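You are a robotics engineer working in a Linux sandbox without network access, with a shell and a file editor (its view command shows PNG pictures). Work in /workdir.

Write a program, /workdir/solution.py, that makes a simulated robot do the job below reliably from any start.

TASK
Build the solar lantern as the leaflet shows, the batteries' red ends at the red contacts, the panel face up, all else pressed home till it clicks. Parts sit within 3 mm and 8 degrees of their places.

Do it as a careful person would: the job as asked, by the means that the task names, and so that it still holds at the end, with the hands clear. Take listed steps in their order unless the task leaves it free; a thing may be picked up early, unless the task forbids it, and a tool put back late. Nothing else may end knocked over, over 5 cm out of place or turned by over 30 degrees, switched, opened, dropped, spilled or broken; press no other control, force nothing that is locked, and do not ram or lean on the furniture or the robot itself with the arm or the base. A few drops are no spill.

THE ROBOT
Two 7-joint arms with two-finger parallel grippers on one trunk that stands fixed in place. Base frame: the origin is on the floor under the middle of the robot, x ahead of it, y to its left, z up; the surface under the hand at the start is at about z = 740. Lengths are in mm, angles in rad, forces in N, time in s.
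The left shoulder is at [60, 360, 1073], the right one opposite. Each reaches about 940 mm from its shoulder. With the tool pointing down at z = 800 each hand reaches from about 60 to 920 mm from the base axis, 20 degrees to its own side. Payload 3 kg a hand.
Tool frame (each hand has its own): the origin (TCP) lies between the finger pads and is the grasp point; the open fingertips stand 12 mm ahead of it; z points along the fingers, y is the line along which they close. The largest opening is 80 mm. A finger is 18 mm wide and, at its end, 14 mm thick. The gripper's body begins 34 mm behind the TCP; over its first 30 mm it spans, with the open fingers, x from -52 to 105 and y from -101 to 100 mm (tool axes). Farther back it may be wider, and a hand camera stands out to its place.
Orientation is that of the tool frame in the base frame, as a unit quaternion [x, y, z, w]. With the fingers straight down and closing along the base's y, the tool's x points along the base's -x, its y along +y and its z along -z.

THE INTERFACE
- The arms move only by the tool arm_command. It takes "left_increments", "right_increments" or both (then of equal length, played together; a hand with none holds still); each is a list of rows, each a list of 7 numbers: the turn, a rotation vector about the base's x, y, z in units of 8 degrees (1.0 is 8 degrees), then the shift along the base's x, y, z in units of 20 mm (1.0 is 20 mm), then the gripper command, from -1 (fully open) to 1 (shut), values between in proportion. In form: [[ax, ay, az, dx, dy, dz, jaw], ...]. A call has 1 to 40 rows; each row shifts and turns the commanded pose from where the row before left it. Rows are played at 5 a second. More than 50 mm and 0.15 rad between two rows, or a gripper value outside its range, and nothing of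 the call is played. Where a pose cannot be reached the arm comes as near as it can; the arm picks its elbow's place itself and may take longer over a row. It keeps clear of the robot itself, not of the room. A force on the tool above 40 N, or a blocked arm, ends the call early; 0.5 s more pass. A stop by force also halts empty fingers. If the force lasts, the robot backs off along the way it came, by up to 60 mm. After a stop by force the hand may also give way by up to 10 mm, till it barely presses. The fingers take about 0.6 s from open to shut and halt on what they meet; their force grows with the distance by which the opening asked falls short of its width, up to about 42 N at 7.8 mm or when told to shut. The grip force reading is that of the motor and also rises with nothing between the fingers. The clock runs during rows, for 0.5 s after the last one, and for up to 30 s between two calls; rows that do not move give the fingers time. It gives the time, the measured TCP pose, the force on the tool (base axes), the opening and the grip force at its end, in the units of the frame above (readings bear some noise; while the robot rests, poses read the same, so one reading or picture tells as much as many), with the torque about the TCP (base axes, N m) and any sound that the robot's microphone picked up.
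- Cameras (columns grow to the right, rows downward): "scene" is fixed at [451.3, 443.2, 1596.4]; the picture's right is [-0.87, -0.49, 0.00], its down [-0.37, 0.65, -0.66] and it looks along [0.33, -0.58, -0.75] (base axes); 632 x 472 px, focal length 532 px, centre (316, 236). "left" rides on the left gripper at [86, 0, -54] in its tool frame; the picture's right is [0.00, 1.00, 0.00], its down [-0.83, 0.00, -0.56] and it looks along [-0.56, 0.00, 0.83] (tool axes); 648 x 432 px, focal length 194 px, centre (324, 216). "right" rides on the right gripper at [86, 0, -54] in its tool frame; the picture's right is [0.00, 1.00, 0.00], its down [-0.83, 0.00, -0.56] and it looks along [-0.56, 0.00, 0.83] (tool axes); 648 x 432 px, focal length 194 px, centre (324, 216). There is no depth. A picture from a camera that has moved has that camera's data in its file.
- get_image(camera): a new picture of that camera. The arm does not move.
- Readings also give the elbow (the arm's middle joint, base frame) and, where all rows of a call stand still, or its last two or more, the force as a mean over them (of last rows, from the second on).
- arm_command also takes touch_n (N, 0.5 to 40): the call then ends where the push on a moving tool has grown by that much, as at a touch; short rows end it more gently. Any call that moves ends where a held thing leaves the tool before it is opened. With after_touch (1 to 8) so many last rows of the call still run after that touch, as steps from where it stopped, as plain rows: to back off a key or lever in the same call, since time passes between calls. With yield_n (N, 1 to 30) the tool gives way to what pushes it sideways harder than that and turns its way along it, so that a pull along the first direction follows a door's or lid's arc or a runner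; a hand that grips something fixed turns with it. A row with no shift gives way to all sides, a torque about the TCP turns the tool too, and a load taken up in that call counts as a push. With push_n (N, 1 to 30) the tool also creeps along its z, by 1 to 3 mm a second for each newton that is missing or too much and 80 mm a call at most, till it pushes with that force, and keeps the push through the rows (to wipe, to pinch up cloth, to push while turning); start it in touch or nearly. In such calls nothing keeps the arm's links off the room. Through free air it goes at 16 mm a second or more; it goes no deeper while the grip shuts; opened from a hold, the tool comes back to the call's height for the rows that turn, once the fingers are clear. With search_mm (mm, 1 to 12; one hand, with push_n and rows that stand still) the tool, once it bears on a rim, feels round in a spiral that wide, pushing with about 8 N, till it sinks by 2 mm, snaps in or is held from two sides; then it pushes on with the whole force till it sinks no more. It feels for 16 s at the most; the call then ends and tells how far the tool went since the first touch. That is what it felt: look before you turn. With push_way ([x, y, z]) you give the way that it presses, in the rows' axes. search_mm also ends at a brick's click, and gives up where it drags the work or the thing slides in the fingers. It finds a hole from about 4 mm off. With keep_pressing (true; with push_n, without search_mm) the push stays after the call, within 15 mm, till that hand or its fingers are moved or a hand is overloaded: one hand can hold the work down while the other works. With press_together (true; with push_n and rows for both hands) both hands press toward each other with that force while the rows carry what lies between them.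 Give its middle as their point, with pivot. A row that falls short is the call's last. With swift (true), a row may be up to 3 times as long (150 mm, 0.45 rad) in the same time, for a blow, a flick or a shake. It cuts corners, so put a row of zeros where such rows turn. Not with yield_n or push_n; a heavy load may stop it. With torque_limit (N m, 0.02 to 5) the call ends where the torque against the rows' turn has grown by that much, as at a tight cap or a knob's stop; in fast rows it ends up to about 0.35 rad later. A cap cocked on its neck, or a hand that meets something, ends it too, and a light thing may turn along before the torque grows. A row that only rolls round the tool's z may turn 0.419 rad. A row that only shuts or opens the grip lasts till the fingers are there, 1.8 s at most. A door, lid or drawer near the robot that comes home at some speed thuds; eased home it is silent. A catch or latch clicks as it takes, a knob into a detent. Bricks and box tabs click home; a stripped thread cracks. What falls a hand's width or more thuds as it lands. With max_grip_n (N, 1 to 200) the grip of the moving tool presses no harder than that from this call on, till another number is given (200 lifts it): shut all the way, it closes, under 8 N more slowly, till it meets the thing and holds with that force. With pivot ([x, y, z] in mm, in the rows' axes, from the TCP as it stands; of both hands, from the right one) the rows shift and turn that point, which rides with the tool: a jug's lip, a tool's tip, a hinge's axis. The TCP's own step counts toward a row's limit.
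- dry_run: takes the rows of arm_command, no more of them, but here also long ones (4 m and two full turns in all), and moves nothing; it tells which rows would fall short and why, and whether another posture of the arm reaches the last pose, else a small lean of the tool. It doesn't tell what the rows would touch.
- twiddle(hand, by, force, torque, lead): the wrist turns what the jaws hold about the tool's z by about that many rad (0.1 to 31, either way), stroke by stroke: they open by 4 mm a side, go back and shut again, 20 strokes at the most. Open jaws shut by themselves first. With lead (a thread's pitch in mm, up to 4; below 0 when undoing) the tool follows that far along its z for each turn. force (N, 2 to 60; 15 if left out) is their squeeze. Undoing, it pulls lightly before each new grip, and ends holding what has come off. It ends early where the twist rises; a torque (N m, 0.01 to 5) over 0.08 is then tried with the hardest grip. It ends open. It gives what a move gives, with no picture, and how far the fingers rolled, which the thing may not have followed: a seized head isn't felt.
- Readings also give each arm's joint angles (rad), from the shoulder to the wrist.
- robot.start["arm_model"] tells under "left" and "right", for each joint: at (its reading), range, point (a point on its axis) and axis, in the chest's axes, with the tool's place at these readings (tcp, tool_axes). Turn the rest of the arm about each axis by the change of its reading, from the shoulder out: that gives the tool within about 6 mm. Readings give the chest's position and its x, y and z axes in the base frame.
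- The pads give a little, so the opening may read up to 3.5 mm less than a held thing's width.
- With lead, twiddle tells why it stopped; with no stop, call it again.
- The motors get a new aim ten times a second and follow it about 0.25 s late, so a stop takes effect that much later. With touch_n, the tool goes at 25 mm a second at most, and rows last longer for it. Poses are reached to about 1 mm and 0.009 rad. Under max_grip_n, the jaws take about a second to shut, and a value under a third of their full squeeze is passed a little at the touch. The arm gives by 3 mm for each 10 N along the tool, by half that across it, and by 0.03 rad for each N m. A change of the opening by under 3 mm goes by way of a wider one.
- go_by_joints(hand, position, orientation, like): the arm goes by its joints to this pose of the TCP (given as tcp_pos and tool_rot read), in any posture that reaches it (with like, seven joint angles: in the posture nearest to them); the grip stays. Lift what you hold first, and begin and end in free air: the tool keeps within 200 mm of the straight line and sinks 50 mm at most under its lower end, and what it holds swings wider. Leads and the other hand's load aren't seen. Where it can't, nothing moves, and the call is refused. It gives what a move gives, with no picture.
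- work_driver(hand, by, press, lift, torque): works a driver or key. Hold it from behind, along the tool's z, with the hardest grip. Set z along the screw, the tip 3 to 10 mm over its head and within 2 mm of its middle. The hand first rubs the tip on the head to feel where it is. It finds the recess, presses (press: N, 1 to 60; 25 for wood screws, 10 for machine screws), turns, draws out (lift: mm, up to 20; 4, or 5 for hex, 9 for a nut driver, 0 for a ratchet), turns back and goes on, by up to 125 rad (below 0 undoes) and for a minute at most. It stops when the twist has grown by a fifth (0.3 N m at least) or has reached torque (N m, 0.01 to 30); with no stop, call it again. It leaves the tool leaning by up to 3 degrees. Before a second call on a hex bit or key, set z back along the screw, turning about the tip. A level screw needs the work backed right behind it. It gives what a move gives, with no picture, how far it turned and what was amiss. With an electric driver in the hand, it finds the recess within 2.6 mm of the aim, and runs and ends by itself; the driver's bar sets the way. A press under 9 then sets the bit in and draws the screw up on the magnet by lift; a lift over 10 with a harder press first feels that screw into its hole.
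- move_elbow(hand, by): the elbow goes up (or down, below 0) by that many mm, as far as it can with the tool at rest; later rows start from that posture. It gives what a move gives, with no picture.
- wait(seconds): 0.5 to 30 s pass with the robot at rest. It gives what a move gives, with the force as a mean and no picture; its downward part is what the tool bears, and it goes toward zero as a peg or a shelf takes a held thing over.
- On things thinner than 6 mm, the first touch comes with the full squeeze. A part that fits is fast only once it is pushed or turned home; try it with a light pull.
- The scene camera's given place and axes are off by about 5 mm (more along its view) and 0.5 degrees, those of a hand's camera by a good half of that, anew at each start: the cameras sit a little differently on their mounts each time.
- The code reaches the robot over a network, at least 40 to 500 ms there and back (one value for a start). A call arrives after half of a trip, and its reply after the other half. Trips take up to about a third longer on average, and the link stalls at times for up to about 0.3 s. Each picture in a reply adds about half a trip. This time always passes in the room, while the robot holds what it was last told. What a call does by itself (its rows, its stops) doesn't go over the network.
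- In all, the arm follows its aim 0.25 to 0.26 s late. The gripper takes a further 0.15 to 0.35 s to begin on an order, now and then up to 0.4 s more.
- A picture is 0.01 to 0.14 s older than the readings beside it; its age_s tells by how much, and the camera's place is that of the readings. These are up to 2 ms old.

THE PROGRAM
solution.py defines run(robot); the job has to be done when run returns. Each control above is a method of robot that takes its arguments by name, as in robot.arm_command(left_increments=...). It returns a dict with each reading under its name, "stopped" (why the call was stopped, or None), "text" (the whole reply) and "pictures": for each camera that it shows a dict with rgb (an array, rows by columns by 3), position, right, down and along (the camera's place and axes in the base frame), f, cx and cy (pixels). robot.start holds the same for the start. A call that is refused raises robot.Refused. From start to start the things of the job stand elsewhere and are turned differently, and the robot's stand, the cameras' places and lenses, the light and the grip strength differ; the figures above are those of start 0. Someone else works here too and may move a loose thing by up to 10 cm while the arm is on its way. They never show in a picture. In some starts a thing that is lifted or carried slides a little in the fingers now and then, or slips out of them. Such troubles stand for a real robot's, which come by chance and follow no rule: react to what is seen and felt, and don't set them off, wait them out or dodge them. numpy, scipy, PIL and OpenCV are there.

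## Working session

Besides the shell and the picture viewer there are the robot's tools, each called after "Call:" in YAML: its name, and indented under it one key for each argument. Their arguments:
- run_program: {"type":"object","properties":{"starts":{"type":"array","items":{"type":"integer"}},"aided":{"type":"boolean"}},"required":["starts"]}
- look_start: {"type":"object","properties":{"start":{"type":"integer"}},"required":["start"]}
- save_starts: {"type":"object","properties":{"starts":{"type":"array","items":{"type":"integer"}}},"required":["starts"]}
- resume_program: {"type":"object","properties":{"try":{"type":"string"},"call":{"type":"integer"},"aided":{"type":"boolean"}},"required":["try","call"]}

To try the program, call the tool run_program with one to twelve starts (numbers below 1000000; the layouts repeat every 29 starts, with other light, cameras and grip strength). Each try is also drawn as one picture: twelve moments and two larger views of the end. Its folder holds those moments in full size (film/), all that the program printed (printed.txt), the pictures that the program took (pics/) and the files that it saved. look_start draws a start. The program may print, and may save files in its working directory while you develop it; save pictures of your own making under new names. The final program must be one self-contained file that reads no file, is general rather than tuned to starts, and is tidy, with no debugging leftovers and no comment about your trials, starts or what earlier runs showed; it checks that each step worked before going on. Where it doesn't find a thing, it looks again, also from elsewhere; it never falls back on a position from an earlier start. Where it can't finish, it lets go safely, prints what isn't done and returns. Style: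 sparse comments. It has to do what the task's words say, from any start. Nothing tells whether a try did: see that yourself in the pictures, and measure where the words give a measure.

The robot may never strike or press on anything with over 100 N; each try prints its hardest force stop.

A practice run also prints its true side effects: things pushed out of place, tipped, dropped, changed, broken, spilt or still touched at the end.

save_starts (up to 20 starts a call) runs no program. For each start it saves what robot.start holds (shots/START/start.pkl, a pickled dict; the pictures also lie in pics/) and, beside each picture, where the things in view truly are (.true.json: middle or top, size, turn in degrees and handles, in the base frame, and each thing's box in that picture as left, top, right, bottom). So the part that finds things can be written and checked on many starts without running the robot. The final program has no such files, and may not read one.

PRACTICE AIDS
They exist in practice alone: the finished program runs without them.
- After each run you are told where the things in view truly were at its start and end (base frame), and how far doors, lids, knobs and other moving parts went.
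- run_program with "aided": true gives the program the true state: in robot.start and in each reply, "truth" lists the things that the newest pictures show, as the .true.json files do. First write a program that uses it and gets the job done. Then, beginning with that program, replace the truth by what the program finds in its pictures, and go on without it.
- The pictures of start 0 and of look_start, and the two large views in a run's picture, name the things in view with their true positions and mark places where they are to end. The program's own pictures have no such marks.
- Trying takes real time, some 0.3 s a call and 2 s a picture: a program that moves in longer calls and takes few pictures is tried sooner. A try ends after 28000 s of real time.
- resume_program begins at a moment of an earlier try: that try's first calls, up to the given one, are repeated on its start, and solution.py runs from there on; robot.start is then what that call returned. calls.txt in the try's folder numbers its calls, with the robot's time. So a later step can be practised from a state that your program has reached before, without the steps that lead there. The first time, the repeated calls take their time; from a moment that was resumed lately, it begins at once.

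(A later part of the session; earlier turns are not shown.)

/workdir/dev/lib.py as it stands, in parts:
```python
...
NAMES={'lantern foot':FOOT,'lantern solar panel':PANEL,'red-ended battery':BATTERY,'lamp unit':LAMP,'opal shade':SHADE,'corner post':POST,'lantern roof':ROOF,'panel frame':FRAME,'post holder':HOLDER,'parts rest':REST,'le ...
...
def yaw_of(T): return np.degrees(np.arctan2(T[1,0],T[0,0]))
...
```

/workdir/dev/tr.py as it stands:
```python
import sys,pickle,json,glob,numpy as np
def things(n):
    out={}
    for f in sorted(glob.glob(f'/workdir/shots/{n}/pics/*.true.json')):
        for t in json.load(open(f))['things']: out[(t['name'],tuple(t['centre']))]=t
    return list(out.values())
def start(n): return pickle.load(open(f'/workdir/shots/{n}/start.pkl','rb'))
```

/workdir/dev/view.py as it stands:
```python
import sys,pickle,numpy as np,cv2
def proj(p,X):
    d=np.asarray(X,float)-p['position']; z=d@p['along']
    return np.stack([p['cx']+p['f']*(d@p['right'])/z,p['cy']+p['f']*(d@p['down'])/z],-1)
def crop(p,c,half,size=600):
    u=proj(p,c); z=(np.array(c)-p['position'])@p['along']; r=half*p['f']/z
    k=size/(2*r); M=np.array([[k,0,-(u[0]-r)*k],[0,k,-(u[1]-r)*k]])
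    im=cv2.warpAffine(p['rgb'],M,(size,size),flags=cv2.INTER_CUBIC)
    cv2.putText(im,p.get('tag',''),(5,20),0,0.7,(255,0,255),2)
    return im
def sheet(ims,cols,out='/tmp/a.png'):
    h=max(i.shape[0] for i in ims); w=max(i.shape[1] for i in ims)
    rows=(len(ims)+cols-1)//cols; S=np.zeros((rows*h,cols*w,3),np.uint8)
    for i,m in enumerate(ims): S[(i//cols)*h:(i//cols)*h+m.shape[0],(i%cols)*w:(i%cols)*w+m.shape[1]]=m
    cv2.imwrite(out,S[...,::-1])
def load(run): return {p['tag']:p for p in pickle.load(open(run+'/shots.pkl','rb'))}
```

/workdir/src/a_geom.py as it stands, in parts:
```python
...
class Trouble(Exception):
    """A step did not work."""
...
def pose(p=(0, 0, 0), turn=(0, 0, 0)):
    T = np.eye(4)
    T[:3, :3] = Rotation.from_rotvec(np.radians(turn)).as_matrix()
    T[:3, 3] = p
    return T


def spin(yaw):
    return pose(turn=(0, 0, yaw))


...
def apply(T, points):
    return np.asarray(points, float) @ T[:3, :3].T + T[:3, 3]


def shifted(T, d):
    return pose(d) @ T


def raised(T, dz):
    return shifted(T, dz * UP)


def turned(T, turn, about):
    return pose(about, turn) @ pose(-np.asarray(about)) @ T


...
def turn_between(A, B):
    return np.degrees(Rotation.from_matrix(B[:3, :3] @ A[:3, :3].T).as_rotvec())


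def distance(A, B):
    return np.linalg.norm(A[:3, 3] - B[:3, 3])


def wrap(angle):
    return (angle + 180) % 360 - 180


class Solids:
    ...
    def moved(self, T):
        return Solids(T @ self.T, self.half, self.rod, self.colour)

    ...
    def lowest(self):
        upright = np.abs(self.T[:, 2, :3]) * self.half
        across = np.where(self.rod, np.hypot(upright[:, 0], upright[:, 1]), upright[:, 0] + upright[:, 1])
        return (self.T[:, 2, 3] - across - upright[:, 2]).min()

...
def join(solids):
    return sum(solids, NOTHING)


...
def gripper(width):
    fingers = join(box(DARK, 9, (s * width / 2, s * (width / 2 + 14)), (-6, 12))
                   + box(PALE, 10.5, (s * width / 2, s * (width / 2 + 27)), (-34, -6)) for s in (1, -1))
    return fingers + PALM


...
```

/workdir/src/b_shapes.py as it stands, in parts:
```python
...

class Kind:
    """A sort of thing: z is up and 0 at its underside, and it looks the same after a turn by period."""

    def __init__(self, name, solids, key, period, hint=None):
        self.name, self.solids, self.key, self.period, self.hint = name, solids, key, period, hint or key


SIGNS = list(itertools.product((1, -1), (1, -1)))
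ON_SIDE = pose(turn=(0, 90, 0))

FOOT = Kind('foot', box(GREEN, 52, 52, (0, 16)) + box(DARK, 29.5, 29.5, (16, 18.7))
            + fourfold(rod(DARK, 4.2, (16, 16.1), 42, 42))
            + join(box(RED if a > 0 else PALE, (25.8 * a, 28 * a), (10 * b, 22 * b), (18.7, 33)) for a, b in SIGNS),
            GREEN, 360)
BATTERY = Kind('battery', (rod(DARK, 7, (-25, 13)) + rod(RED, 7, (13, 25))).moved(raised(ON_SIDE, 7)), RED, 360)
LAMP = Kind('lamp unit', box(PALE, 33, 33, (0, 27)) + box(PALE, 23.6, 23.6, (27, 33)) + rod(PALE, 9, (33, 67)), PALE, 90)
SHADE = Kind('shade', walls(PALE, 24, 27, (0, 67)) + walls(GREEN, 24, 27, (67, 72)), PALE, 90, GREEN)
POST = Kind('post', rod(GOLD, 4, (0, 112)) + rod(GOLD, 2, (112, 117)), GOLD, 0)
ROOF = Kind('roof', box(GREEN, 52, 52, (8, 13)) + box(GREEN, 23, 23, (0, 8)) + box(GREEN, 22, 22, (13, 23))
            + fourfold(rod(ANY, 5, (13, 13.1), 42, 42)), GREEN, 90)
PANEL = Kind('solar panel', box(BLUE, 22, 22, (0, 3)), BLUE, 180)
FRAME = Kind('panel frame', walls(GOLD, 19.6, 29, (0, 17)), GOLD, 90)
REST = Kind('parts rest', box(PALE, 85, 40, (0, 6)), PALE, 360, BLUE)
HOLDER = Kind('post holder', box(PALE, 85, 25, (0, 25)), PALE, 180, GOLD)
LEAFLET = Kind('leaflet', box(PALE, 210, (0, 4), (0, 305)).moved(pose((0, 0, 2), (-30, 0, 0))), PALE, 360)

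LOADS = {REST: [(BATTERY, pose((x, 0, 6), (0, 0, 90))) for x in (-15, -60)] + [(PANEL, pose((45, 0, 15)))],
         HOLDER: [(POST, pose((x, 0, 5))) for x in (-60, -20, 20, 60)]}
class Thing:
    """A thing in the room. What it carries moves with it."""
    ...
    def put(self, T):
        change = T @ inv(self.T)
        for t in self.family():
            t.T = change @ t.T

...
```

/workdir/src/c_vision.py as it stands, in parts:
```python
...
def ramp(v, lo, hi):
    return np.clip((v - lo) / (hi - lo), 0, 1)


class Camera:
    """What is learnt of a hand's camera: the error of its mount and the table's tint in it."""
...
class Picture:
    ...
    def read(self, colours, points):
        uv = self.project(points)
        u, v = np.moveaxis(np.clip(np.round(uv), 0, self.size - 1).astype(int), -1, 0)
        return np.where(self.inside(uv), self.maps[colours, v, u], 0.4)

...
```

View /tmp/a.png

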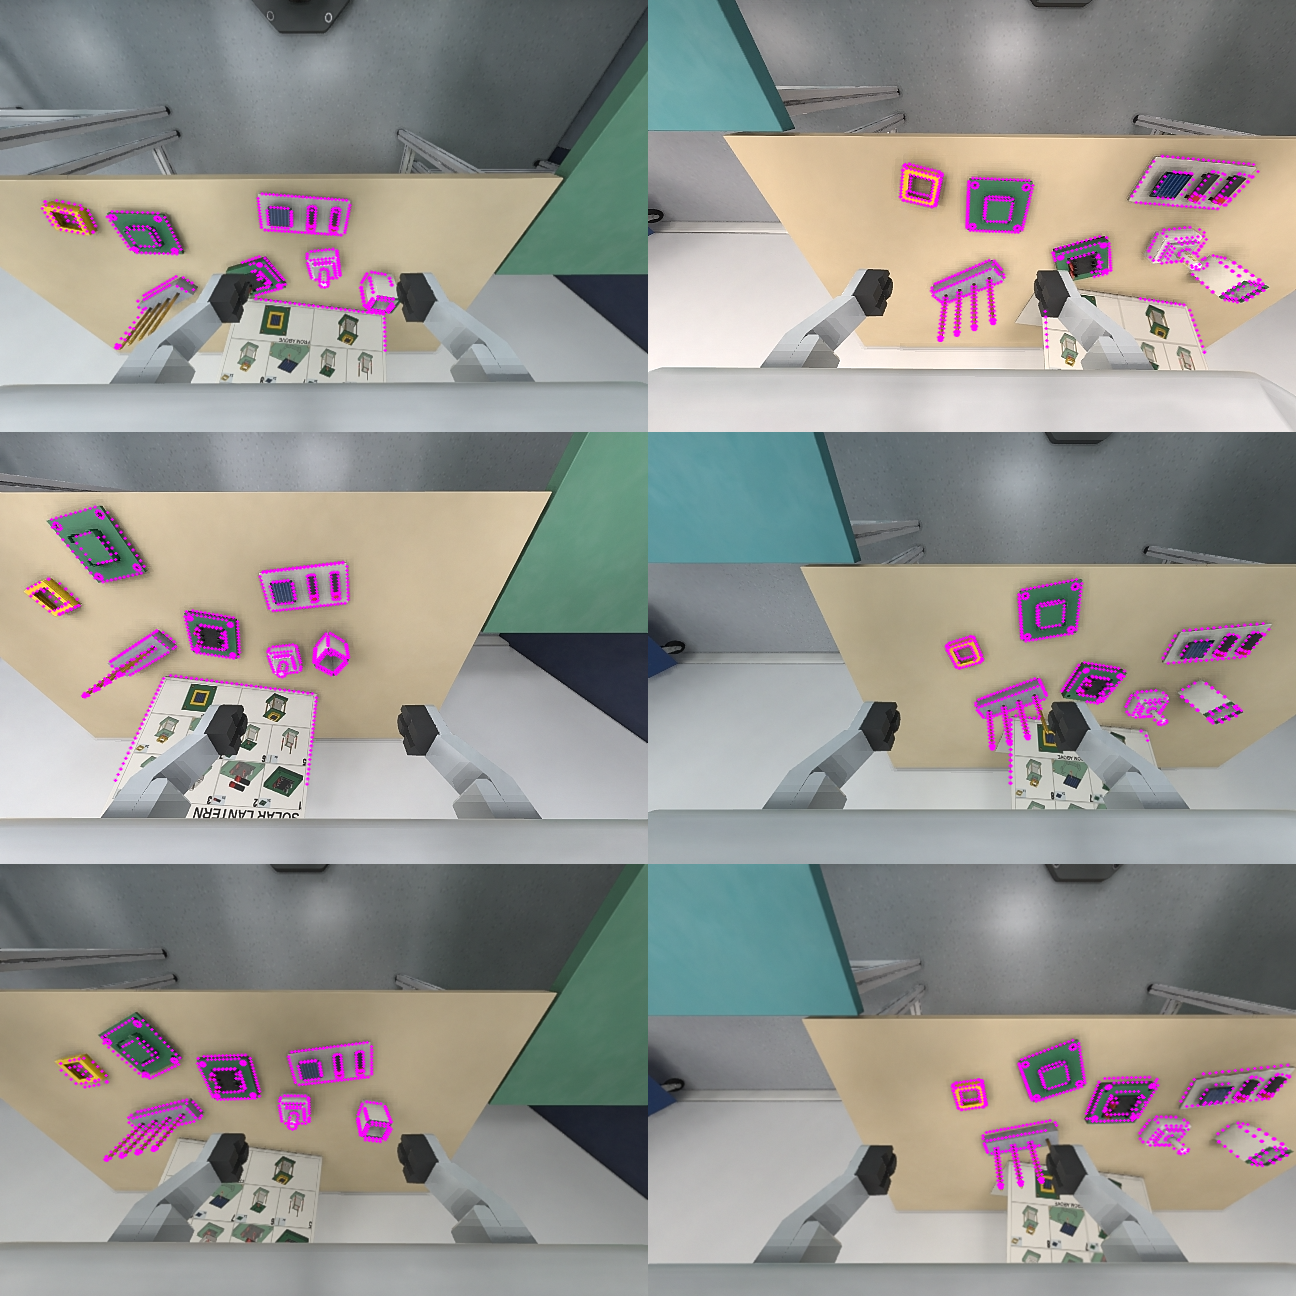

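```bash
cd /workdir; cat dev/ex3.py | head -70; cut -c1-330 runs/007_start18/printed.txt | grep -v "^    " | head -50; cut -c1-300 runs/008_start3/printed.txt | tail -12
```

```text
def run(robot):
    b=Bot(robot)
    try: go(b)
    finally: b.save()
def go(b):
    F=np.array([708.3,-76,0.]); fy=-64.3
    at=lambda x,y,z:F+Rz(fy)@[x,y,z]
    L,R='left','right'
    def press(h,z,n=15,rows=12,**kw):
        p=b.cmd[h][0].copy(); p[2]=z
        b.move(h,p,step=2,touch_n=3,tag=' touch')
        rep=b.move(h,hold=rows-1,push_n=n,push_way=[0,0,-1],tag=' push',**kw)
        return rep
    b.move(R,[550,-380,1000],tool(0))
    for k,(B,s) in enumerate([([630,192],1),([617,148],-1)]):
        b.move(L,B+[830],tool(-16),w=32); b.move(L,B+[760.5],step=15,hold=1)
        b.move(L,w=0,max_grip_n=25); b.up(L,70,step=15)
        b.move(L,at(0,16*s,830),tool(fy)); b.move(L,at(0,16*s,790),step=10,hold=1)
        rep=press(L,768,12); print([k for k in rep if not k.startswith(STD)],rep.get('heard'))
        b.move(L,w=19); b.up(L,90,step=10); b.snap(L,f'bat{k}in'); b.tell('red-ended battery')
    b.move(L,[768,118,870],tool(-20),w=50); b.move(L,[768,118,797],step=15,hold=1)
    b.move(L,w=0,max_grip_n=200,tag='lamp'); b.up(L,60,step=15,hold=3); b.snap(L,'lampheld')
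    b.move(L,at(0,0,860),tool(fy+90)); b.move(L,at(0,0,840),step=10,hold=1); b.snap(L,'lampover')
    press(L,808); b.move(L,w=50); b.up(L,70); b.snap(L,'lampin'); b.tell('lamp unit','lantern foot')
    b.move(L,[859,226,880],tool(9,10),w=80); b.move(L,[859,226,797],step=15,hold=1)
    b.move(L,w=0,tag='shade'); b.up(L,100,step=15,hold=3); b.snap(L,'shadeheld')
    b.move(L,at(0,0,900),tool(fy,10)); b.move(L,at(0,0,860),step=10,hold=1); b.snap(L,'shadeover')
    press(L,835); b.move(L,w=80); b.up(L,90); b.snap(L,'shadein'); b.tell('opal shade','lantern foot')
    b.move(L,[600,250,1000],tool(0))
    for k,(P,c,y) in enumerate([([845,-213],(-42,42),fy+135),([844.3,-253],(42,42),fy+45),([843.7,-293],(-42,-42),fy+45),([843,-333],(42,-42),fy+135)]):
        b.move(R,P+[920],tool(0,5),w=24); b.move(R,P+[851],step=15,hold=1)
        b.move(R,w=0,tag='post'); b.up(R,50,step=10,hold=3); b.snap(R,f'post{k}held')
        b.move(R,at(*c,900),tool(y,5)); b.move(R,at(*c,872),step=10,hold=1); b.snap(R,f'post{k}over')
        press(R,845,20,search_mm=4); b.move(R,w=16); b.up(R,70); b.snap(R,f'post{k}in'); b.tell('lantern foot')
    b.tell('corner post')
    b.move(R,[704,-282,930],tool(-25),w=70); b.move(R,[704,-282,766.5],step=15,hold=1)
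    b.move(R,w=0,tag='roof'); b.up(R,160,step=15,hold=3); b.snap(R,'roofheld')
    b.move(R,at(0,0,920),tool(fy+90)); b.move(R,at(0,0,895),step=10,hold=1); b.snap(R,'roofover')
    press(R,865,25); b.move(R,w=70); b.up(R,60); b.snap(R,'roofin'); b.tell('lantern roof','lantern foot')
    b.move(R,[601,92,930],tool(-16),w=65); b.move(R,[601,92,762],step=15,hold=1)
    b.move(R,w=0,max_grip_n=15,tag='panel'); b.up(R,160,step=15,hold=3); b.snap(R,'panelheld')
    b.move(R,at(0,0,920),tool(fy+90)); b.move(R,at(0,0,892),step=10,hold=1); b.snap(R,'panelover')
    press(R,870,8); b.move(R,w=60); b.up(R,60); b.snap(R,'panelin'); b.tell('lantern solar panel')
    b.move(R,[707,-428,940],tool(-24),w=80); b.move(R,[707,-428,756],step=15,hold=1)
    b.move(R,w=0,max_grip_n=200,tag='frame'); b.up(R,170,step=15,hold=3); b.snap(R,'frameheld')
    b.move(R,at(0,0,920),tool(fy+90)); b.move(R,at(0,0,900),step=10,hold=1); b.snap(R,'frameover')
    press(R,870,20); b.move(R,w=80); b.up(R,60); b.snap(R,'framein'); b.tell('panel frame','lantern solar panel','lantern roof','lantern foot')
 touch t=15.7 l at [722.2 -68.4 779.7] err [-0.5  0.7 11.7] rot [-0.1  0.1  0.2] F [-1.2, 0.1, -0.8] T [0.04, 0.02, -0.01] w 12.9 ['stopped in row 7 (left hand): touch']
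 push t=18.9 l at [722.6 -68.9 774.1] err [ 0.4 -0.5 -5.6] rot [-0.2 -0.1  0.1] F [-8.8, 5.6, 11.4] T [0.0, 0.04, -0.03] w 12.9 ['left_mean force: [-7.27, 4.57, 9.83]', 'heard: snap']
['stopped', 'text', 'heard', 'truth', 'pictures'] snap
None t=30.9 l at [617.2 148.1 758.4] err [ 0.2  0.1 -2.1] rot [-0.  -0.2 -0.2] F [0.2, 0.9, 1.0] T [0.01, 0.0, -0.01] w 19.7 ['left_mean force: [-3.29, 1.69, 9.8]', 'stops so far: 1, the hardest at 40 N', 'stopped in row 1 (left hand): the force on the tool passed its limit at 40 N (the readings are from after the stop); the com
 touch t=39.8 l at [694.8 -83.1 772.2] err [ 0.9 -0.2  4.2] rot [-0.1 -0.2 -0.2] F [0.1, 0.0, 1.0] T [-0.03, -0.02, -0.01] w 0.0 ['stops so far: 1, the hardest at 40 N', 'stopped in row 11 (left hand): touch']
 push t=42.9 l at [694.9 -83.2 772.2] err [ 0.1 -0.1  0. ] rot [-0.1 -0.2 -0.2] F [-5.6, 3.4, 12.0] T [0.14, 0.12, 0.02] w 0.0 ['left_mean force: [-5.45, 3.61, 11.46]', 'stops so far: 1, the hardest at 40 N']
['stopped', 'text', 'stops so far', 'truth', 'pictures'] None
lamp t=53.5 l at [766.7 117.7 792.4] err [-1.3 -0.3 -4.6] rot [-0.3 -0.3 -0.2] F [-0.3, -0.6, 0.6] T [-0.01, 0.0, -0.01] w 17.2 ['left_mean force: [-0.12, 0.31, -0.26]', 'stops so far: 1, the hardest at 40 N']
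 touch t=64.2 l at [708.8 -76.2 810.6] err [ 0.5 -0.2  2.6] rot [ 0.1 -0.1 -0. ] F [-0.3, -0.4, -0.1] T [0.02, -0.01, -0.02] w 17.2 ['stops so far: 1, the hardest at 40 N', 'stopped in row 14 (left hand): touch']
 push t=67.5 l at [708.9 -76.3 808.6] err [ 0.1 -0.1 -2. ] rot [ 0.1 -0.3 -0. ] F [-3.7, 3.8, 12.3] T [0.12, 0.08, -0.04] w 17.2 ['left_mean force: [-7.42, 4.77, 13.42]', 'heard: snap', 'stops so far: 1, the hardest at 40 N']
None t=76.7 l at [868.7 226.2 819.9] err [ 9.7  0.2 22.9] rot [-2.8 -2.3 -0. ] F [-0.2, 0.3, -0.9] T [0.05, -0.02, -0.01] w 80.1 ['stops so far: 2, the hardest at 43 N', 'stopped in row 7 (left hand): the force on the tool passed its limit at 43 N (the readings are from after the stop); the commanded pose is now the measured one
shade t=79.4 l at [868.4 229.5 820.6] err [-0.3  3.3  0.7] rot [-2.2 -2.4  0. ] F [0.0, -0.3, 0.1] T [-0.02, -0.02, -0.01] w 0.3 ['left_mean force: [-0.22, 0.04, -0.09]', 'stops so far: 2, the hardest at 43 N']
 touch t=91.1 l at [709.7 -71.7 837.7] err [1.4 4.3 2.7] rot [-3.1  1.3  0.1] F [-0.1, 0.1, 1.3] T [0.0, 0.02, -0.03] w 0.3 ['stops so far: 2, the hardest at 43 N']
 push t=94.5 l at [710.  -71.9 837.5] err [1.7 4.1 2.5] rot [-3.   1.2  0.1] F [-5.4, 4.3, 14.2] T [0.1, 0.05, 0.02] w 0.3 ['left_mean force: [-6.07, 3.65, 14.05]', 'stops so far: 2, the hardest at 43 N']
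post t=108.0 r at [ 845.9 -212.4  851.3] err [0.9 0.6 0.3] rot [ 0.1 -0.   0.1] F [-0.3, 1.0, -0.8] T [-0.02, -0.01, 0.01] w 7.3 ['right_mean force: [-0.14, -0.12, 0.02]', 'stops so far: 2, the hardest at 43 N']
 touch t=118.9 r at [728.5 -20.  850.5] err [ 0.6 -0.1  5.5] rot [0.1 0.  0.2] F [0.6, 2.1, -1.3] T [0.03, -0.01, -0.02] w 7.3 ['heard: snap', 'stops so far: 2, the hardest at 43 N', 'stopped in row 12 (right hand): touch']
 push t=136.3 r at [729.  -20.4 849.4] err [ 0.5 -0.4 -1.1] rot [ 0.2 -0.1 -0.8] F [-1.2, -2.1, 7.5] T [0.19, 0.0, 0.0] w 7.3 ['right_mean force: [-0.6, -0.29, 7.69]', 'the right tool went since the first touch: [-0.1, -0.6, -0.7]', 'stops so far: 2, the hardest at 43 N']
post t=146.0 r at [ 841.3 -253.3  848.2] err [-3.  -0.3 -2.8] rot [ 0.1 -0.   0. ] F [1.2, 0.0, 1.0] T [0.03, -0.02, 0.03] w 7.3 ['right_mean force: [-0.12, 0.04, -0.09]', 'stops so far: 2, the hardest at 43 N']
 touch t=154.9 r at [762.9 -95.5 859.1] err [-1.5  0.1 14.1] rot [0.  0.1 0.3] F [-0.3, 0.4, 0.6] T [0.02, -0.03, -0.01] w 7.3 ['stops so far: 2, the hardest at 43 N', 'stopped in row 6 (right hand): touch']
 push t=172.3 r at [764.1 -94.7 857.5] err [ 1.2  0.8 -1.6] rot [ 0.1 -0.   0.1] F [-1.1, -0.2, 7.2] T [-0.02, 0.17, -0.01] w 7.3 ['right_mean force: [-0.17, -0.31, 7.7]', 'the right tool went since the first touch: [0.6, 0.0, -1.3]', 'stops so far: 2, the hardest at 43 N']
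post t=181.1 r at [ 843.2 -293.4  846.8] err [-0.5 -0.4 -4.2] rot [0.1 0.1 0.1] F [0.2, 0.7, -0.6] T [0.02, 0.03, 0.01] w 7.1 ['right_mean force: [-0.02, 0.1, 0.27]', 'stops so far: 2, the hardest at 43 N']
 touch t=192.2 r at [651.5 -57.1 842. ] err [-0.7 -0.7 -3. ] rot [ 0.  -0.  -0.1] F [-0.8, -0.8, 0.4] T [-0.03, 0.05, -0.01] w 7.1 ['stops so far: 2, the hardest at 43 N', 'stopped in row 14 (right hand): touch']
 push t=209.6 r at [652.4 -56.7 840.9] err [ 0.9  0.4 -1.1] rot [ 0.2 -0.3  0.2] F [-1.7, -0.5, 8.7] T [-0.03, 0.1, -0.01] w 7.1 ['right_mean force: [-0.19, -0.3, 7.62]', 'the right tool went since the first touch: [0.3, -0.1, -1.2]', 'stops so far: 2, the hardest at 43 N']
post t=218.9 r at [ 841.9 -333.1  845.8] err [-1.1 -0.1 -5.2] rot [ 0.2 -0.2 -0.1] F [-0.4, -0.5, -0.9] T [0.02, -0.01, 0.03] w 7.0 ['right_mean force: [-0.11, 0.14, -0.13]', 'stops so far: 2, the hardest at 43 N']
 touch t=228.8 r at [ 688.6 -131.9  857. ] err [-0.1  0.2 12. ] rot [-0.  -0.2 -0. ] F [0.1, 0.4, 0.0] T [0.01, -0.01, -0.01] w 7.0 ['stops so far: 2, the hardest at 43 N', 'stopped in row 7 (right hand): touch']
 push t=246.2 r at [ 688.6 -132.2  855.1] err [ 0.  -0.3 -1.9] rot [ 0.2 -0.3  0.1] F [-0.5, 0.5, 6.1] T [0.03, -0.04, 0.0] w 7.3 ['right_mean force: [-0.2, -0.01, 7.73]', 'the right tool went since the first touch: [0.0, -0.4, -1.2]', 'stops so far: 2, the hardest at 43 N']
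roof t=257.5 r at [ 705.  -282.4  765.1] err [ 1.  -0.4 -1.4] rot [-0.  -0.1 -0.2] F [0.0, 0.2, 1.5] T [-0.02, 0.03, 0.0] w 67.0 ['right_mean force: [-1.29, -0.49, 8.45]', 'stops so far: 3, the hardest at 43 N', 'stopped in row 1 (right hand): the force on the tool passed its limit at 40 N (the readings are from after the stop);
 touch t=269.7 r at [708.2 -76.3 864.5] err [-0.1 -0.3 -0.5] rot [ 0.2 -0.2 -0.3] F [0.0, -0.4, -0.4] T [0.01, -0.01, 0.03] w 0.2 ['stops so far: 3, the hardest at 43 N']
 push t=273.0 r at [708.1 -76.3 836.1] err [ -0.2  -0.3 -28.9] rot [-0.1 -0.5 -0.3] F [-11.3, -5.5, 24.2] T [-0.18, 0.09, -0.01] w 0.2 ['right_mean force: [-6.01, -2.71, 13.97]', 'stops so far: 3, the hardest at 43 N']
panel t=283.8 r at [600.9  92.3 758.2] err [-0.1  0.3 -3.8] rot [ 0.   0.  -0.3] F [-0.8, 0.3, 1.3] T [0.03, -0.02, -0.03] w 61.2 ['right_mean force: [-6.71, -4.91, 21.01]', 'stops so far: 4, the hardest at 43 N', 'stopped in row 1 (right hand): the force on the tool passed its limit at 40 N (the readings are from after the stop
 touch t=294.9 r at [708.4 -76.9 869.4] err [ 0.1 -0.9 -0.6] rot [ 0.1  0.  -0.5] F [-1.2, 0.0, -0.2] T [0.01, 0.0, 0.04] w 0.0 ['stops so far: 4, the hardest at 43 N']
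 push t=298.1 r at [708.3 -76.2 836.3] err [  0.   -0.2 -33.7] rot [ 0.  -0.1 -0.5] F [-3.0, -1.0, 8.0] T [-0.04, -0.01, 0.04] w 0.0 ['right_mean force: [-0.49, -0.3, 1.82]', 'stops so far: 4, the hardest at 43 N']
frame t=309.8 r at [ 708.6 -429.1  752.9] err [ 1.6 -1.1 -3.1] rot [-0.1  0.  -0.4] F [0.6, -0.3, 0.5] T [0.01, -0.01, -0.03] w 57.6 ['right_mean force: [0.13, 0.21, 0.12]', 'stops so far: 4, the hardest at 43 N']
 touch t=322.2 r at [709.3 -76.  865.1] err [ 1.   0.  -4.9] rot [-0.   0.1 -0.3] F [-0.1, -0.7, -0.6] T [0.01, 0.01, 0.01] w 57.6 ['stops so far: 4, the hardest at 43 N']
 push t=325.4 r at [710.5 -75.9 803.4] err [  2.2   0.1 -66.6] rot [-0.5 -0.5 -0.5] F [-4.7, -3.8, 16.2] T [-0.27, -0.08, -0.09] w 57.6 ['right_mean force: [-0.74, -0.48, 2.77]', 'stops so far: 4, the hardest at 43 N']
   (-5, 0, -6) [-1.7 -0.3  0. ] [6.48, -0.38, 9.03]
up t=94.6 l at [870.  378.2 775.2] err [ 0.  -1.8  0.5] rot [ 0.1 -0.   0.2] F [-0.7, -0.3, -0.2] T [0.0, -0.01, 0.0] w 0.0 ['stops so far: 1, the hardest at 40 N']
sync t=96.2 l at [800.3 379.7 775.4] err [ 0.3 -0.3  0.4] rot [-0.1 -0.1  0. ] F [0.3, 1.0, 0.7] T [0.02, 0.02, 0.02] w 0.0 ['stops so far: 1, the hardest at 40 N']
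touch t=99.8 l at [800.3 379.7 752.3] err [ 0.3 -0.3  7.3] rot [0.  0.1 0. ] F [-0.2, -0.4, -0.3] T [-0.01, 0.01, -0.01] w 0.0 ['stops so far: 1, the hardest at 40 N', 'stopped in row 14 (left hand): touch']
{'push_n': 15, 'yield_n': 2} t=103.8 l at [800.3 379.6 752.3] err [ 0.  -0.1  0. ] rot [0.  0.  0.1] F [0.7, -0.5, 13.2] T [0.06, 0.02, 0.0] w 0.0 ['left_mean force: [-1.29, 0.39, 13.86]', 'stops so far: 1, the hardest at 40 N']
after t=105.5 l at [800.3 379.6 752.3] err [0. 0. 0.] rot [0.  0.  0.1] F [1.5, 0.8, 14.1] T [0.05, 0.01, 0.02] w 0.0 ['left_mean force: [1.23, 0.17, 14.35]', 'stops so far: 1, the hardest at 40 N']
up t=107.2 l at [797.8 380.4 762.5] err [-2.5  0.8 -9.8] rot [-0.2  0.5  0. ] F [0.5, 0.0, 0.5] T [0.0, 0.0, 0.02] w 0.0 ['left_mean force: [-0.33, 0.02, 0.23]', 'stops so far: 1, the hardest at 40 N']
sync t=108.3 l at [799.8 379.7 774.9] err [-0.2 -0.3 -0.1] rot [ 0.  -0.1  0. ] F [0.2, -0.6, 0.4] T [-0.01, 0.03, -0.02] w 0.0 ['stops so far: 1, the hardest at 40 N']
touch t=112.0 l at [800.2 379.9 752.3] err [ 0.2 -0.1  7.3] rot [ 0.  -0.1  0. ] F [0.2, -0.5, -0.7] T [0.03, 0.02, -0.03] w 0.0 ['stops so far: 1, the hardest at 40 N', 'stopped in row 14 (left hand): touch']
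{'yield_n': 2, 'touch_n': 15} t=115.3 l at [801.1 379.3 752.2] err [ 0.9 -0.6  7.9] rot [ 0.  -0.3  0. ] F [-4.0, 0.8, 13.1] T [0.01, 0.14, 0.01] w 0.0 ['stops so far: 1, the hardest at 40 N']
after t=117.0 l at [801.1 379.3 752.2] err [ 0.9 -0.6  7.9] rot [ 0.  -0.3  0. ] F [-3.4, 1.2, 13.6] T [0.0, 0.15, 0.04] w 0.0 ['left_mean force: [-3.26, 0.82, 13.24]', 'stops so far: 1, the hardest at 40 N']
up t=118.7 l at [800.1 378.4 762.1] err [-0.1 -1.5 -2.2] rot [0.  0.2 0. ] F [0.1, -0.1, 0.6] T [-0.03, 0.0, 0.01] w 0.0 ['left_mean force: [-0.04, -0.08, 0.04]', 'stops so far: 1, the hardest at 40 N']
```

```bash
cd /workdir; cat > src/d_arm.py <<'E'


# ---------------------------------------------------------------- the arms

DOWN = pose(turn=(0, 180, 0))
SHOULDER = {'left': np.array([60.0, 360, 1073]), 'right': np.array([60.0, -360, 1073])}
MID_TWIST = {'left': -45, 'right': 45}
PARK = {'left': (430, 420, 1010), 'right': (430, -480, 1010)}


def tool(p, yaw=0, lean=0):
    return pose(p, yaw * UP) @ pose(turn=(0, -lean, 0)) @ DOWN


def tilt(T):
    return np.degrees(np.arccos(np.clip(-T[..., 2, 2], -1, 1)))


def heading(T):
    return np.degrees(np.arctan2(-T[..., 1, 0] - T[..., 0, 1], T[..., 1, 1] - T[..., 0, 0]))


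def twist(hand, T):
    """The way from the shoulder to the tool, and the wrist's turn from the middle of its range."""
    out = T[..., :3, 3] - SHOULDER[hand]
    middle = np.degrees(np.arctan2(out[..., 1], out[..., 0])) + MID_TWIST[hand]
    return middle, wrap(heading(T) - middle)


def stretch(hand, T):
    """The distance from the shoulder to the wrist."""
    z = T[..., :3, 2]
    v = T[..., :3, 3] - 207 * z - SHOULDER[hand]
    along = (v * z).sum(-1)
    return np.hypot(along, np.linalg.norm(v - along[..., None] * z, axis=-1) - 88)


def strain(hand, T):
    """A cost of holding the tool so; inf where the arm cannot."""
    lean, reach, turn = tilt(T), stretch(hand, T), np.abs(twist(hand, T)[1])
    cost = (lean / 20) ** 2 + lean / 30 + 3 * ramp(reach, 665, 712) ** 2 + 2 * ramp(turn, 100, 150) ** 2
    return np.where((lean < 56) & (reach < 712) & (turn < 150), cost, np.inf)


def between(hand, A, B, step, ease=False):
    """Poses from A to B along a line, with the wrist going the way round that it can."""
    a, b = sum(twist(hand, A)), sum(twist(hand, B))
    if abs(wrap(b - a)) < 20:
        b = a + wrap(b - a)
    start = spin(-a) @ A
    swing = turn_between(start, spin(-b) @ B)
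    size = max(distance(A, B) / step, (abs(b - a) + np.linalg.norm(swing)) / 7.4)
    s = np.linspace(0, 1, int(np.ceil(size * (1.55 if ease else 1) + 1e-6)) + 1)[1:]
    poses = []
    for k in (s * s * (3 - 2 * s) if ease else s):
        poses.append(spin(a + k * (b - a)) @ pose(turn=k * swing) @ start)
        poses[-1][:3, 3] = A[:3, 3] + k * (B[:3, 3] - A[:3, 3])
    return poses


class Arm:
    def __init__(self, robot, hand, state):
        self.robot, self.hand, self.state = robot, hand, state
        self.camera, self.aim, self.clicked = Camera(), self.T, False
        self.opening = min(80.0, self.width)
        self.held = self.grasp = None

    @property
    def T(self):
        T = pose(self.state[self.hand + '_tcp_pos'])
        T[:3, :3] = Rotation.from_quat(self.state[self.hand + '_tool_rot']).as_matrix()
        return T

    @property
    def width(self):
        return self.state[self.hand + '_grip_width']

    def solids(self):
        return gripper(self.width).moved(self.T)

    def rows(self, poses):
        steps = [np.r_[turn_between(A, B) / 8, (B - A)[:3, 3] / 20, 1 - self.opening / 40]
                 for A, B in zip([self.aim] + poses, poses)]
        return {self.hand + '_increments': np.array(steps).tolist()}

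    def play(self, poses, **options):
        """Goes through the poses; returns why it stopped early, if it did."""
        for i in range(0, len(poses), 40):
            reply = self.robot.arm_command(**self.rows(poses[i:i + 40]), **options)
            self.state.update(reply)
            self.clicked |= any(word in str(reply.get('heard')) for word in ('snap', 'click'))
            self.aim = self.T if reply['stopped'] or 'push_n' in options else poses[i:i + 40][-1]
            if self.held:
                self.held.put(self.T @ inv(self.grasp))
            if reply['stopped']:
                return reply['stopped']
        return None

    def route(self, goals, step, ease=True):
        return [T for A, B in zip([self.aim] + goals, goals) for T in between(self.hand, A, B, step, ease)]

    def reaches(self, goals):
        poses = self.route(goals, 90, ease=False)
        poses = poses[::-int(np.ceil(len(poses) / 40))][::-1]
        return 'fall short' not in self.robot.dry_run(**self.rows(poses))['text']

    def move(self, *goals, step=42):
        """Moves through free air and comes to rest."""
        stopped = self.play(self.route(list(goals), step) + [goals[-1]])
        if self.held and self.lost():
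            raise Trouble(f'the {self.held.kind.name} slipped out')
        if stopped:
            raise Trouble(f'the {self.hand} arm was stopped: {stopped}')
        if distance(self.T, self.aim) > 2.5:
            self.play([self.aim] * 2)
            self.aim = self.T
        if distance(self.T, goals[-1]) > 25:
            raise Trouble(f'the {self.hand} arm fell short')

    def align(self, goal, point=(0, 0, 0)):
        """Takes out what is left of the error at a point that rides with the tool."""
        for _ in range(4):
            error, turn = apply(goal, point) - apply(self.T, point), turn_between(self.T, goal)
            if np.linalg.norm(error * (1, 1, 0.6)) < 0.45 and np.linalg.norm(turn) < 0.6:
                break
            turn = turn * (np.linalg.norm(turn) >= 0.6)
            self.play(self.route([shifted(turned(self.aim, turn, apply(self.aim, point)), error)], 10, ease=False))

    def feel(self, dz, force, step):
        """Goes down by dz, or till it touches; returns whether it did."""
        return bool(self.play(self.route([raised(self.aim, -dz)], step, ease=False), touch_n=force))

    def push(self, force, rows):
        self.play([self.aim] * rows, push_n=force, yield_n=2, push_way=[0, 0, -1])

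    def jaws(self, opening, **options):
        self.opening = opening
        return self.play([self.aim], **options)

    def lost(self):
        return self.width < self.held.kind.width - 5 or self.width < 2
E
cat > src/e_plan.py <<'E'


# ---------------------------------------------------------------- planning

HOVER = 70


def grips(kind):
    """Tool poses in a part's own frame from all round, and a cost for each."""
    turns = range(0, 360, 15 if kind.round_grip else 180 if kind is BATTERY else 90)
    swings = np.array([tool((0, 0, 0), 0, lean) for lean in range(-180, 180, 5)])
    poses = [pose((0, 0, height), yaw * UP) @ swings @ pose((0, 0, -depth))
             for yaw in turns for height, depth in kind.bites]
    return np.concatenate(poses), np.tile(np.repeat(0.4 * np.arange(len(kind.bites)), len(swings)), len(turns))


def alike(kind, T):
    """All poses in which a part looks as it does in T."""
    return [T @ spin(yaw) for yaw in range(0, 360, kind.period or 15)]


def crowding(T, opening, others, own):
    """A cost of going straight down to a tool pose; inf where the hand would touch something."""
    hand = gripper(opening)
    fingers, palm = (join(part.moved(raised(T, dz)) for dz in (0, 15, 35, HOVER)) for part in (hand[:4], hand[4:]))
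    tips = min(fingers.gap(others + own, 8), fingers.lowest() - TABLE)
    rest = min(palm.gap(others, 25), palm.gap(own, 25) + 3, palm.lowest() - TABLE - 3)
    if tips < 0.6 or rest < 5:
        return np.inf
    return 1 / tips + 15 / rest


class Plan:
    def __init__(self, cost, arm, part, grasp, goal):
        self.cost, self.arm, self.part, self.grasp, self.goal = cost, arm, part, grasp, goal


def plans(arm, part, goals, others):
    """Ways for an arm to bring a part to one of the goals, the best first."""
    kind, hand, goals = part.kind, arm.hand, np.array(goals)
    grasps, costs = grips(kind)
    picks = part.T @ grasps
    costs = costs + strain(hand, picks) + strain(hand, raised(picks, HOVER)) / 4
    keep = np.isfinite(costs) & (np.abs(picks[:, 2, 1]) < 0.2)
    grasps, picks, costs = grasps[keep], picks[keep], costs[keep]
    places = goals[None] @ grasps[:, None]
    costs = (costs[:, None] + strain(hand, places) + strain(hand, raised(places, HOVER)) / 4
             + np.abs(twist(hand, places)[1] - twist(hand, picks)[1][:, None]) / 300
             + (ramp(picks[:, 0, 0], 0, 1)[:, None] + ramp(places[..., 0, 0], 0, 1)) / 3)
    found, at_pick, at_place = [], {}, {}
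    for i, j in zip(*np.unravel_index(np.argsort(costs, axis=None), costs.shape)):
        if np.isinf(costs[i, j]) or len(found) >= 4 and costs[i, j] + 1.4 > found[3].cost:
            break
        if i not in at_pick:
            at_pick[i] = crowding(picks[i], kind.width + kind.wide, others, part.solids())
        spot = tuple(np.round(places[i, j], 2).ravel() + 0.0)
        if np.isfinite(at_pick[i]) and spot not in at_place:
            at_place[spot] = crowding(places[i, j], kind.width + kind.narrow + 2, others, part.solids(goals[j]))
        cost = costs[i, j] + at_pick[i] + at_place.get(spot, np.inf)
        if np.isfinite(cost):
            found = sorted(found + [Plan(cost, arm, part, grasps[i], goals[j])], key=lambda plan: plan.cost)
    return found[:4]


def passage(arm, goal, others, floor=0):
    """The lowest clear way to a tool pose: up, across and down."""
    body = gripper(max(arm.width, arm.opening))
    if arm.held:
        body = body + arm.held.solids(inv(arm.grasp))
    start = arm.aim
    lifts = sorted(itertools.product((0, 25, 50, 80, 120, 170), repeat=2), key=lambda pair: 1.2 * pair[0] + pair[1])
    for margin, (up, down) in itertools.product((14, 5), lifts):
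        A, B = raised(start, max(up, floor - start[2, 3])), raised(goal, max(down, floor - goal[2, 3]))
        poses = between(arm.hand, A, B, 14)
        if (stretch(arm.hand, np.array(poses)) < 716).all() and all(
                body.moved(T).gap(others, margin) >= margin and body.moved(T).lowest() > TABLE + margin for T in poses):
            return [A] * int(distance(A, start) > 0) + [B] * int(distance(B, goal) > 0) + [goal]
    raise Trouble(f'no clear way for the {arm.hand} arm')
E
python3 - <<'E'
s=open('/workdir/src/b_shapes.py').read()
a=s.index("class Kind:"); b=s.index("SIGNS =")
s=s[:a]+'''class Kind:
    """A sort of thing, with z up and 0 at its underside.

    key is its main colour and hint the colour it is searched by; it looks the same after a turn by period.
    """

    def __init__(self, name, solids, key, period, hint=None):
        self.name, self.solids, self.key, self.period, self.hint = name, solids, key, period, hint or key

    def handled(self, width, bites, entry, press, wide=16, narrow=10, round_grip=False):
        """bites are heights on the part and depths in the pads. entry is its way from first touch to home.

        The jaws are wider than it by wide to take it, and by narrow to let go.
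        """
        self.width, self.bites, self.entry, self.press = width, bites, entry, press
        self.wide, self.narrow, self.round_grip = wide, narrow, round_grip


'''+s[b:]
s=s.replace("LOADS = {",'''BATTERY.handled(14, [(7, 7), (7, 8.5), (7, 9.7)], entry=14, press=12, narrow=4)
LAMP.handled(18, [(56, 0), (60, 0)], entry=18, press=15, wide=20, round_grip=True)
SHADE.handled(54, [(58, 0), (63, 0)], entry=8, press=15)
POST.handled(8, [(104, 0), (104, 4)], entry=12, press=12, wide=14, narrow=8, round_grip=True)
ROOF.handled(44, [(19, 7), (19, 8.5)], entry=9, press=20)
PANEL.handled(44, [(1.5, 9.3), (1.5, 11.3)], entry=5, press=0, narrow=8)
FRAME.handled(58, [(11, 5), (11, 8)], entry=14, press=15, wide=14)

STEPS = [(BATTERY, pose((0, 16, 20))), (BATTERY, pose((0, -16, 20))), (LAMP, pose((0, 0, 16))), (SHADE, pose((0, 0, 44))),
         *[(POST, pose((42 * a, 42 * b, 4.5))) for a, b in SIGNS],
         (ROOF, pose((0, 0, 108))), (PANEL, pose((0, 0, 131))), (FRAME, pose((0, 0, 121)))]
LOADS = {''')
open('/workdir/src/b_shapes.py','w').write(s)
E
cat > /tmp/t2.py <<'E'
exec(open('/workdir/dev/lib.py').read())
Z={FOOT:740,PANEL:755,BATTERY:746,LAMP:740,SHADE:740,POST:745,ROOF:740,FRAME:740,HOLDER:740,REST:740}
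class A: pass
def lean(T): return f"{tilt(T):.0f}"
for n in map(int,sys.argv[1:]):
    room=[]
    for t in things(n):
        k=NAMES[t['name']]
        if k is LEAFLET: room.append(Thing(k,pose(t['centre'][:2]+[740],(0,0,t['yaw']))@pose((0,-96,0))))
        else: room.append(Thing(k,pose(t['centre'][:2]+[Z[k]],(0,0,t['yaw']))))
    foot=[t for t in room if t.kind is FOOT][0]; done=[]; line=''; t0=time.time()
    for kind,seat in STEPS:
        opts=[]
        for part in room:
            if part.kind is kind and part not in done:
                for h in HANDS:
                    arm=A(); arm.hand=h
                    opts+=plans(arm,part,alike(kind,foot.T@seat),join(t.solids() for t in room if t is not part))
        if not opts:
            line+=f' | {kind.name[:4]} NONE'; part=[p for p in room if p.kind is kind and p not in done]
            if part: part[0].put(foot.T@seat); done.append(part[0])
            continue
        p=min(opts,key=lambda p:p.cost)
        line+=f" | {kind.name[:2]} {p.arm.hand[0]} {p.cost:.0f} {lean(p.part.T@p.grasp)}"
        p.part.put(p.goal); done.append(p.part)
    print(n,line,f'{time.time()-t0:.0f}s',flush=True)
E
export OMP_NUM_THREADS=1 OPENBLAS_NUM_THREADS=1; (python3 /tmp/t2.py $(seq 0 14) > /tmp/o1 2>&1 &) ; python3 /tmp/t2.py $(seq 15 28) >/tmp/o2 2>&1; sleep 20; cat /tmp/o1 /tmp/o2
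```

```text
0  | ba r 7 0 | ba r 4 0 | la r 4 10 | sh l 10 20 | po r 5 15 | po r 3 5 | po r 5 15 | po r 6 15 | ro r 3 5 | so r 2 5 | pa r 3 5 0s
1  | batt NONE | ba r 7 5 | la l 15 30 | sh l 14 30 | po r 3 5 | po r 2 5 | po r 6 15 | po r 4 10 | ro r 3 0 | so r 2 5 | pa r 3 0 0s
2  | ba r 4 5 | ba l 5 5 | la l 4 10 | sh l 4 10 | po r 2 0 | po r 2 0 | po r 2 0 | po r 2 5 | ro r 3 0 | so r 2 0 | pa r 2 0 0s
Traceback (most recent call last):
  File "/tmp/t2.py", line 8, in <module>
    k=NAMES[t['name']]
      ~~~~~^^^^^^^^^^^
KeyError: 'brake disc'
15  | ba r 3 0 | ba r 3 0 | la l 5 15 | sh l 5 10 | po r 2 0 | po r 2 0 | po r 4 10 | po r 4 10 | ro r 2 0 | so r 2 0 | pa r 2 0 1s
16  | ba r 6 10 | ba r 7 10 | la l 6 15 | sh l 7 15 | po r 4 10 | po r 3 10 | po r 4 10 | po r 4 10 | ro r 2 0 | so r 3 10 | pa r 2 0 1s
17  | batt NONE | batt NONE | la r 4 10 | sh r 6 10 | po r 4 10 | po r 2 5 | po r 5 10 | po r 4 10 | ro r 3 0 | so r 2 0 | pa r 2 0 1s
18  | ba r 3 0 | ba l 4 5 | la l 2 5 | sh l 5 10 | po r 3 5 | po r 3 5 | po r 3 5 | po r 3 10 | ro r 3 0 | so r 2 0 | pa r 2 0 1s
19  | ba r 4 0 | ba r 7 10 | la l 8 20 | sh r 8 15 | po r 3 10 | po r 3 5 | po r 5 15 | po r 4 10 | ro r 3 0 | so r 2 0 | pa r 2 0 1s
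20  | ba r 5 0 | ba r 4 0 | la l 7 15 | sh l 8 15 | po r 4 10 | po r 2 0 | po r 6 15 | po r 4 10 | ro r 3 0 | so r 2 5 | pa r 2 0 0s
21  | ba r 4 0 | ba l 5 5 | la r 10 25 | sh l 27 50 | po r 2 0 | po r 2 0 | po r 2 0 | po r 2 5 | ro r 3 0 | so l 4 10 | pa r 2 0 1s
22  | ba r 7 10 | ba l 7 5 | la l 5 10 | sh l 5 10 | po r 2 0 | po r 2 0 | po r 4 10 | po r 3 5 | ro r 2 0 | so r 2 0 | pa r 2 0 0s
23  | ba r 9 5 | ba l 7 5 | la l 6 15 | sh l 5 10 | po r 2 0 | po r 2 0 | po r 4 10 | po r 2 0 | ro r 3 0 | so r 4 10 | pa r 2 0 0s
24  | ba r 3 0 | ba r 3 0 | la l 8 20 | sh l 6 15 | po r 2 0 | po r 2 0 | po r 2 0 | po r 2 0 | ro r 2 0 | so r 2 0 | pa r 2 0 1s
25  | ba r 3 0 | ba r 4 0 | la l 4 10 | sh l 4 10 | po r 2 0 | po r 2 0 | po r 2 5 | po r 2 0 | ro r 2 0 | so r 3 0 | pa r 2 0 0s
26  | ba r 5 0 | ba l 5 0 | la l 3 10 | sh l 4 10 | po r 2 0 | po r 2 0 | po r 4 10 | po r 2 0 | ro r 2 0 | so r 2 0 | pa r 2 0 0s
27  | ba r 9 15 | ba l 15 25 | la r 2 0 | sh l 12 25 | po r 2 5 | po r 2 0 | po r 3 5 | po r 3 5 | ro r 2 0 | so r 3 5 | pa r 2 0 1s
28  | ba r 5 5 | ba r 6 10 | la l 7 15 | sh l 5 10 | po r 2 0 | po r 2 0 | po r 3 5 | po r 2 5 | ro r 2 0 | so r 2 0 | pa r 2 0 0s
```

```bash
cd /workdir; sed -i "s/        k=NAMES\[t\['name'\]\]/        k=NAMES.get(t['name'])\n        if not k: continue/" /tmp/t2.py; export OMP_NUM_THREADS=1 OPENBLAS_NUM_THREADS=1; python3 /tmp/t2.py $(seq 3 14); cat > /tmp/t3.py <<'E'
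exec(open('/tmp/t2.py').read().split("    foot=")[0]+'''
    foot=[t for t in room if t.kind is FOOT][0]
    print(n,[(t.kind.name,t.T[:2,3].round(),round(yaw_of(t.T))) for t in room if t.kind in(FOOT,BATTERY,LAMP,SHADE,ROOF,HOLDER)])
    for part in room:
      if part.kind is BATTERY:
        others=join(t.solids() for t in room if t is not part)
        G,c=grips(BATTERY); goal=foot.T@STEPS[0][1]
        for g in G[len(G)//6*1:len(G)//6*2]:
            if tilt(part.T@g)<22 and round(tilt(part.T@g))%10==0: print(part.T[:2,3],round(tilt(part.T@g)),[[float(np.round(strain(h,T@g),1)) for T in(part.T,goal)] for h in HANDS],crowding(part.T@g,30,others,part.solids()),crowding(goal@g,20,others,part.solids(goal)))
''')
E
python3 /tmp/t3.py 17 1
```

```text
3  | ba r 7 5 | ba l 4 0 | la r 5 15 | sh l 3 5 | po r 2 0 | po r 2 0 | po r 2 5 | po r 3 5 | ro r 3 0 | so r 2 0 | pa r 2 0 1s
4  | ba r 4 0 | ba r 3 0 | la l 19 40 | sh l 17 35 | po r 3 5 | po r 2 5 | po r 5 10 | po r 2 5 | ro r 3 0 | so r 2 0 | pa r 2 0 1s
5  | ba r 8 0 | ba r 6 5 | la l 13 30 | sh l 13 25 | po r 3 5 | po r 2 0 | po r 6 15 | po r 3 5 | ro r 3 0 | so r 3 5 | pa r 2 0 1s
6  | batt NONE | ba r 6 5 | la r 5 10 | sh l 9 20 | po r 4 10 | po r 2 0 | po r 7 15 | po r 3 5 | ro r 4 5 | so r 3 5 | pa r 3 5 1s
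7  | ba r 11 15 | ba r 15 25 | la l 10 20 | sh l 11 25 | po r 3 5 | po r 2 0 | po r 4 10 | po r 2 0 | ro r 3 0 | so r 3 10 | pa r 2 0 0s
8  | ba r 5 5 | ba l 7 10 | la l 5 15 | sh l 5 10 | po r 2 5 | po r 3 5 | po r 4 10 | po r 5 15 | ro r 2 0 | so r 2 0 | pa r 2 0 1s
9  | ba r 5 10 | ba l 3 0 | la r 8 20 | sh l 2 5 | po r 2 0 | po r 2 0 | po r 2 5 | po r 3 5 | ro r 2 0 | so r 2 0 | pa r 2 0 0s
10  | ba r 6 5 | ba l 6 5 | la l 8 20 | sh l 4 10 | po r 2 0 | po r 2 0 | po r 3 5 | po r 2 0 | ro r 2 0 | so l 5 10 | pa r 2 0 1s
11  | ba r 3 0 | ba l 4 5 | la l 3 10 | sh l 12 25 | po r 2 0 | po r 2 0 | po r 3 5 | po r 3 5 | ro r 3 0 | so r 2 0 | pa r 2 0 1s
12  | ba r 3 0 | ba r 5 5 | la l 7 15 | sh l 6 15 | po r 2 0 | po r 2 0 | po r 2 5 | po r 4 10 | ro r 2 0 | so r 2 0 | pa r 2 0 0s
13  | ba r 3 0 | ba l 4 0 | la l 8 20 | sh l 3 5 | po r 2 0 | po r 2 0 | po r 2 0 | po r 2 0 | ro r 3 0 | so r 2 0 | pa r 2 0 0s
14  | ba r 6 10 | ba l 8 15 | la l 6 15 | sh l 23 45 | po r 4 10 | po r 2 0 | po r 3 5 | po r 2 0 | ro r 2 0 | so r 3 5 | pa r 2 0 1s
17 [('foot', array([772., -75.]), -73), ('battery', array([644.,  76.]), -8), ('battery', array([637.,  31.]), -8), ('lamp unit', array([756.,  42.]), -95), ('shade', array([684., 158.]), -93), ('roof', array([ 675., -219.]), -88)]
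[644.  76.] 20 [[1.7, inf], [3.8, 4.6]] inf 1.1173588008518103
[644.  76.] 10 [[0.6, inf], [0.7, 3.4]] inf 0.933333333333347
[644.  76.] 0 [[0.0, inf], [0.0, 3.0]] inf 1.3678160919540312
[644.  76.] 10 [[0.6, inf], [0.6, 4.0]] inf inf
[644.  76.] 20 [[1.7, inf], [1.7, 5.8]] inf inf
[637.  31.] 20 [[1.7, inf], [1.8, 4.6]] inf 1.1173588008518103
[637.  31.] 10 [[0.6, inf], [0.6, 3.4]] inf 0.9333333333333506
[637.  31.] 0 [[0.0, inf], [0.0, 3.0]] inf 1.3678160919540352
[637.  31.] 10 [[0.6, inf], [0.6, 4.0]] inf inf
[637.  31.] 20 [[1.7, inf], [1.7, 5.8]] inf inf
1 [('foot', array([ 794., -117.]), -101), ('battery', array([677., 162.]), 6), ('battery', array([682., 117.]), 6), ('lamp unit', array([859.,  42.]), -83), ('shade', array([824., 155.]), -124), ('roof', array([ 609., -261.]), -79), ('post holder', array([ 844., -309.]), -61)]
[677. 162.] 20 [[1.7, inf], [inf, inf]] 2.1800420781591754 1.1173588008518103
[677. 162.] 10 [[0.6, inf], [inf, inf]] 1.1024269064859276 0.9333333333333306
[677. 162.] 0 [[0.0, inf], [inf, inf]] 0.8857142857142857 0.933333333333331
[677. 162.] 10 [[0.6, inf], [2.3, inf]] 1.102426906485928 0.9333333333333333
[677. 162.] 20 [[1.7, inf], [1.9, inf]] 2.1810249823259618 1.5200920752559817
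[682. 117.] 20 [[1.7, inf], [inf, inf]] 2.1800420781591754 1.1173588008518103
[682. 117.] 10 [[0.6, inf], [inf, inf]] 1.1024269064859276 0.9333333333333329
[682. 117.] 0 [[0.0, inf], [2.0, inf]] 0.8857142857142857 0.9333333333333307
[682. 117.] 10 [[0.6, inf], [0.7, inf]] 1.102426906485928 0.9333333333333306
[682. 117.] 20 [[1.7, inf], [1.7, inf]] 2.1810249823259618 1.5200920752559817
```

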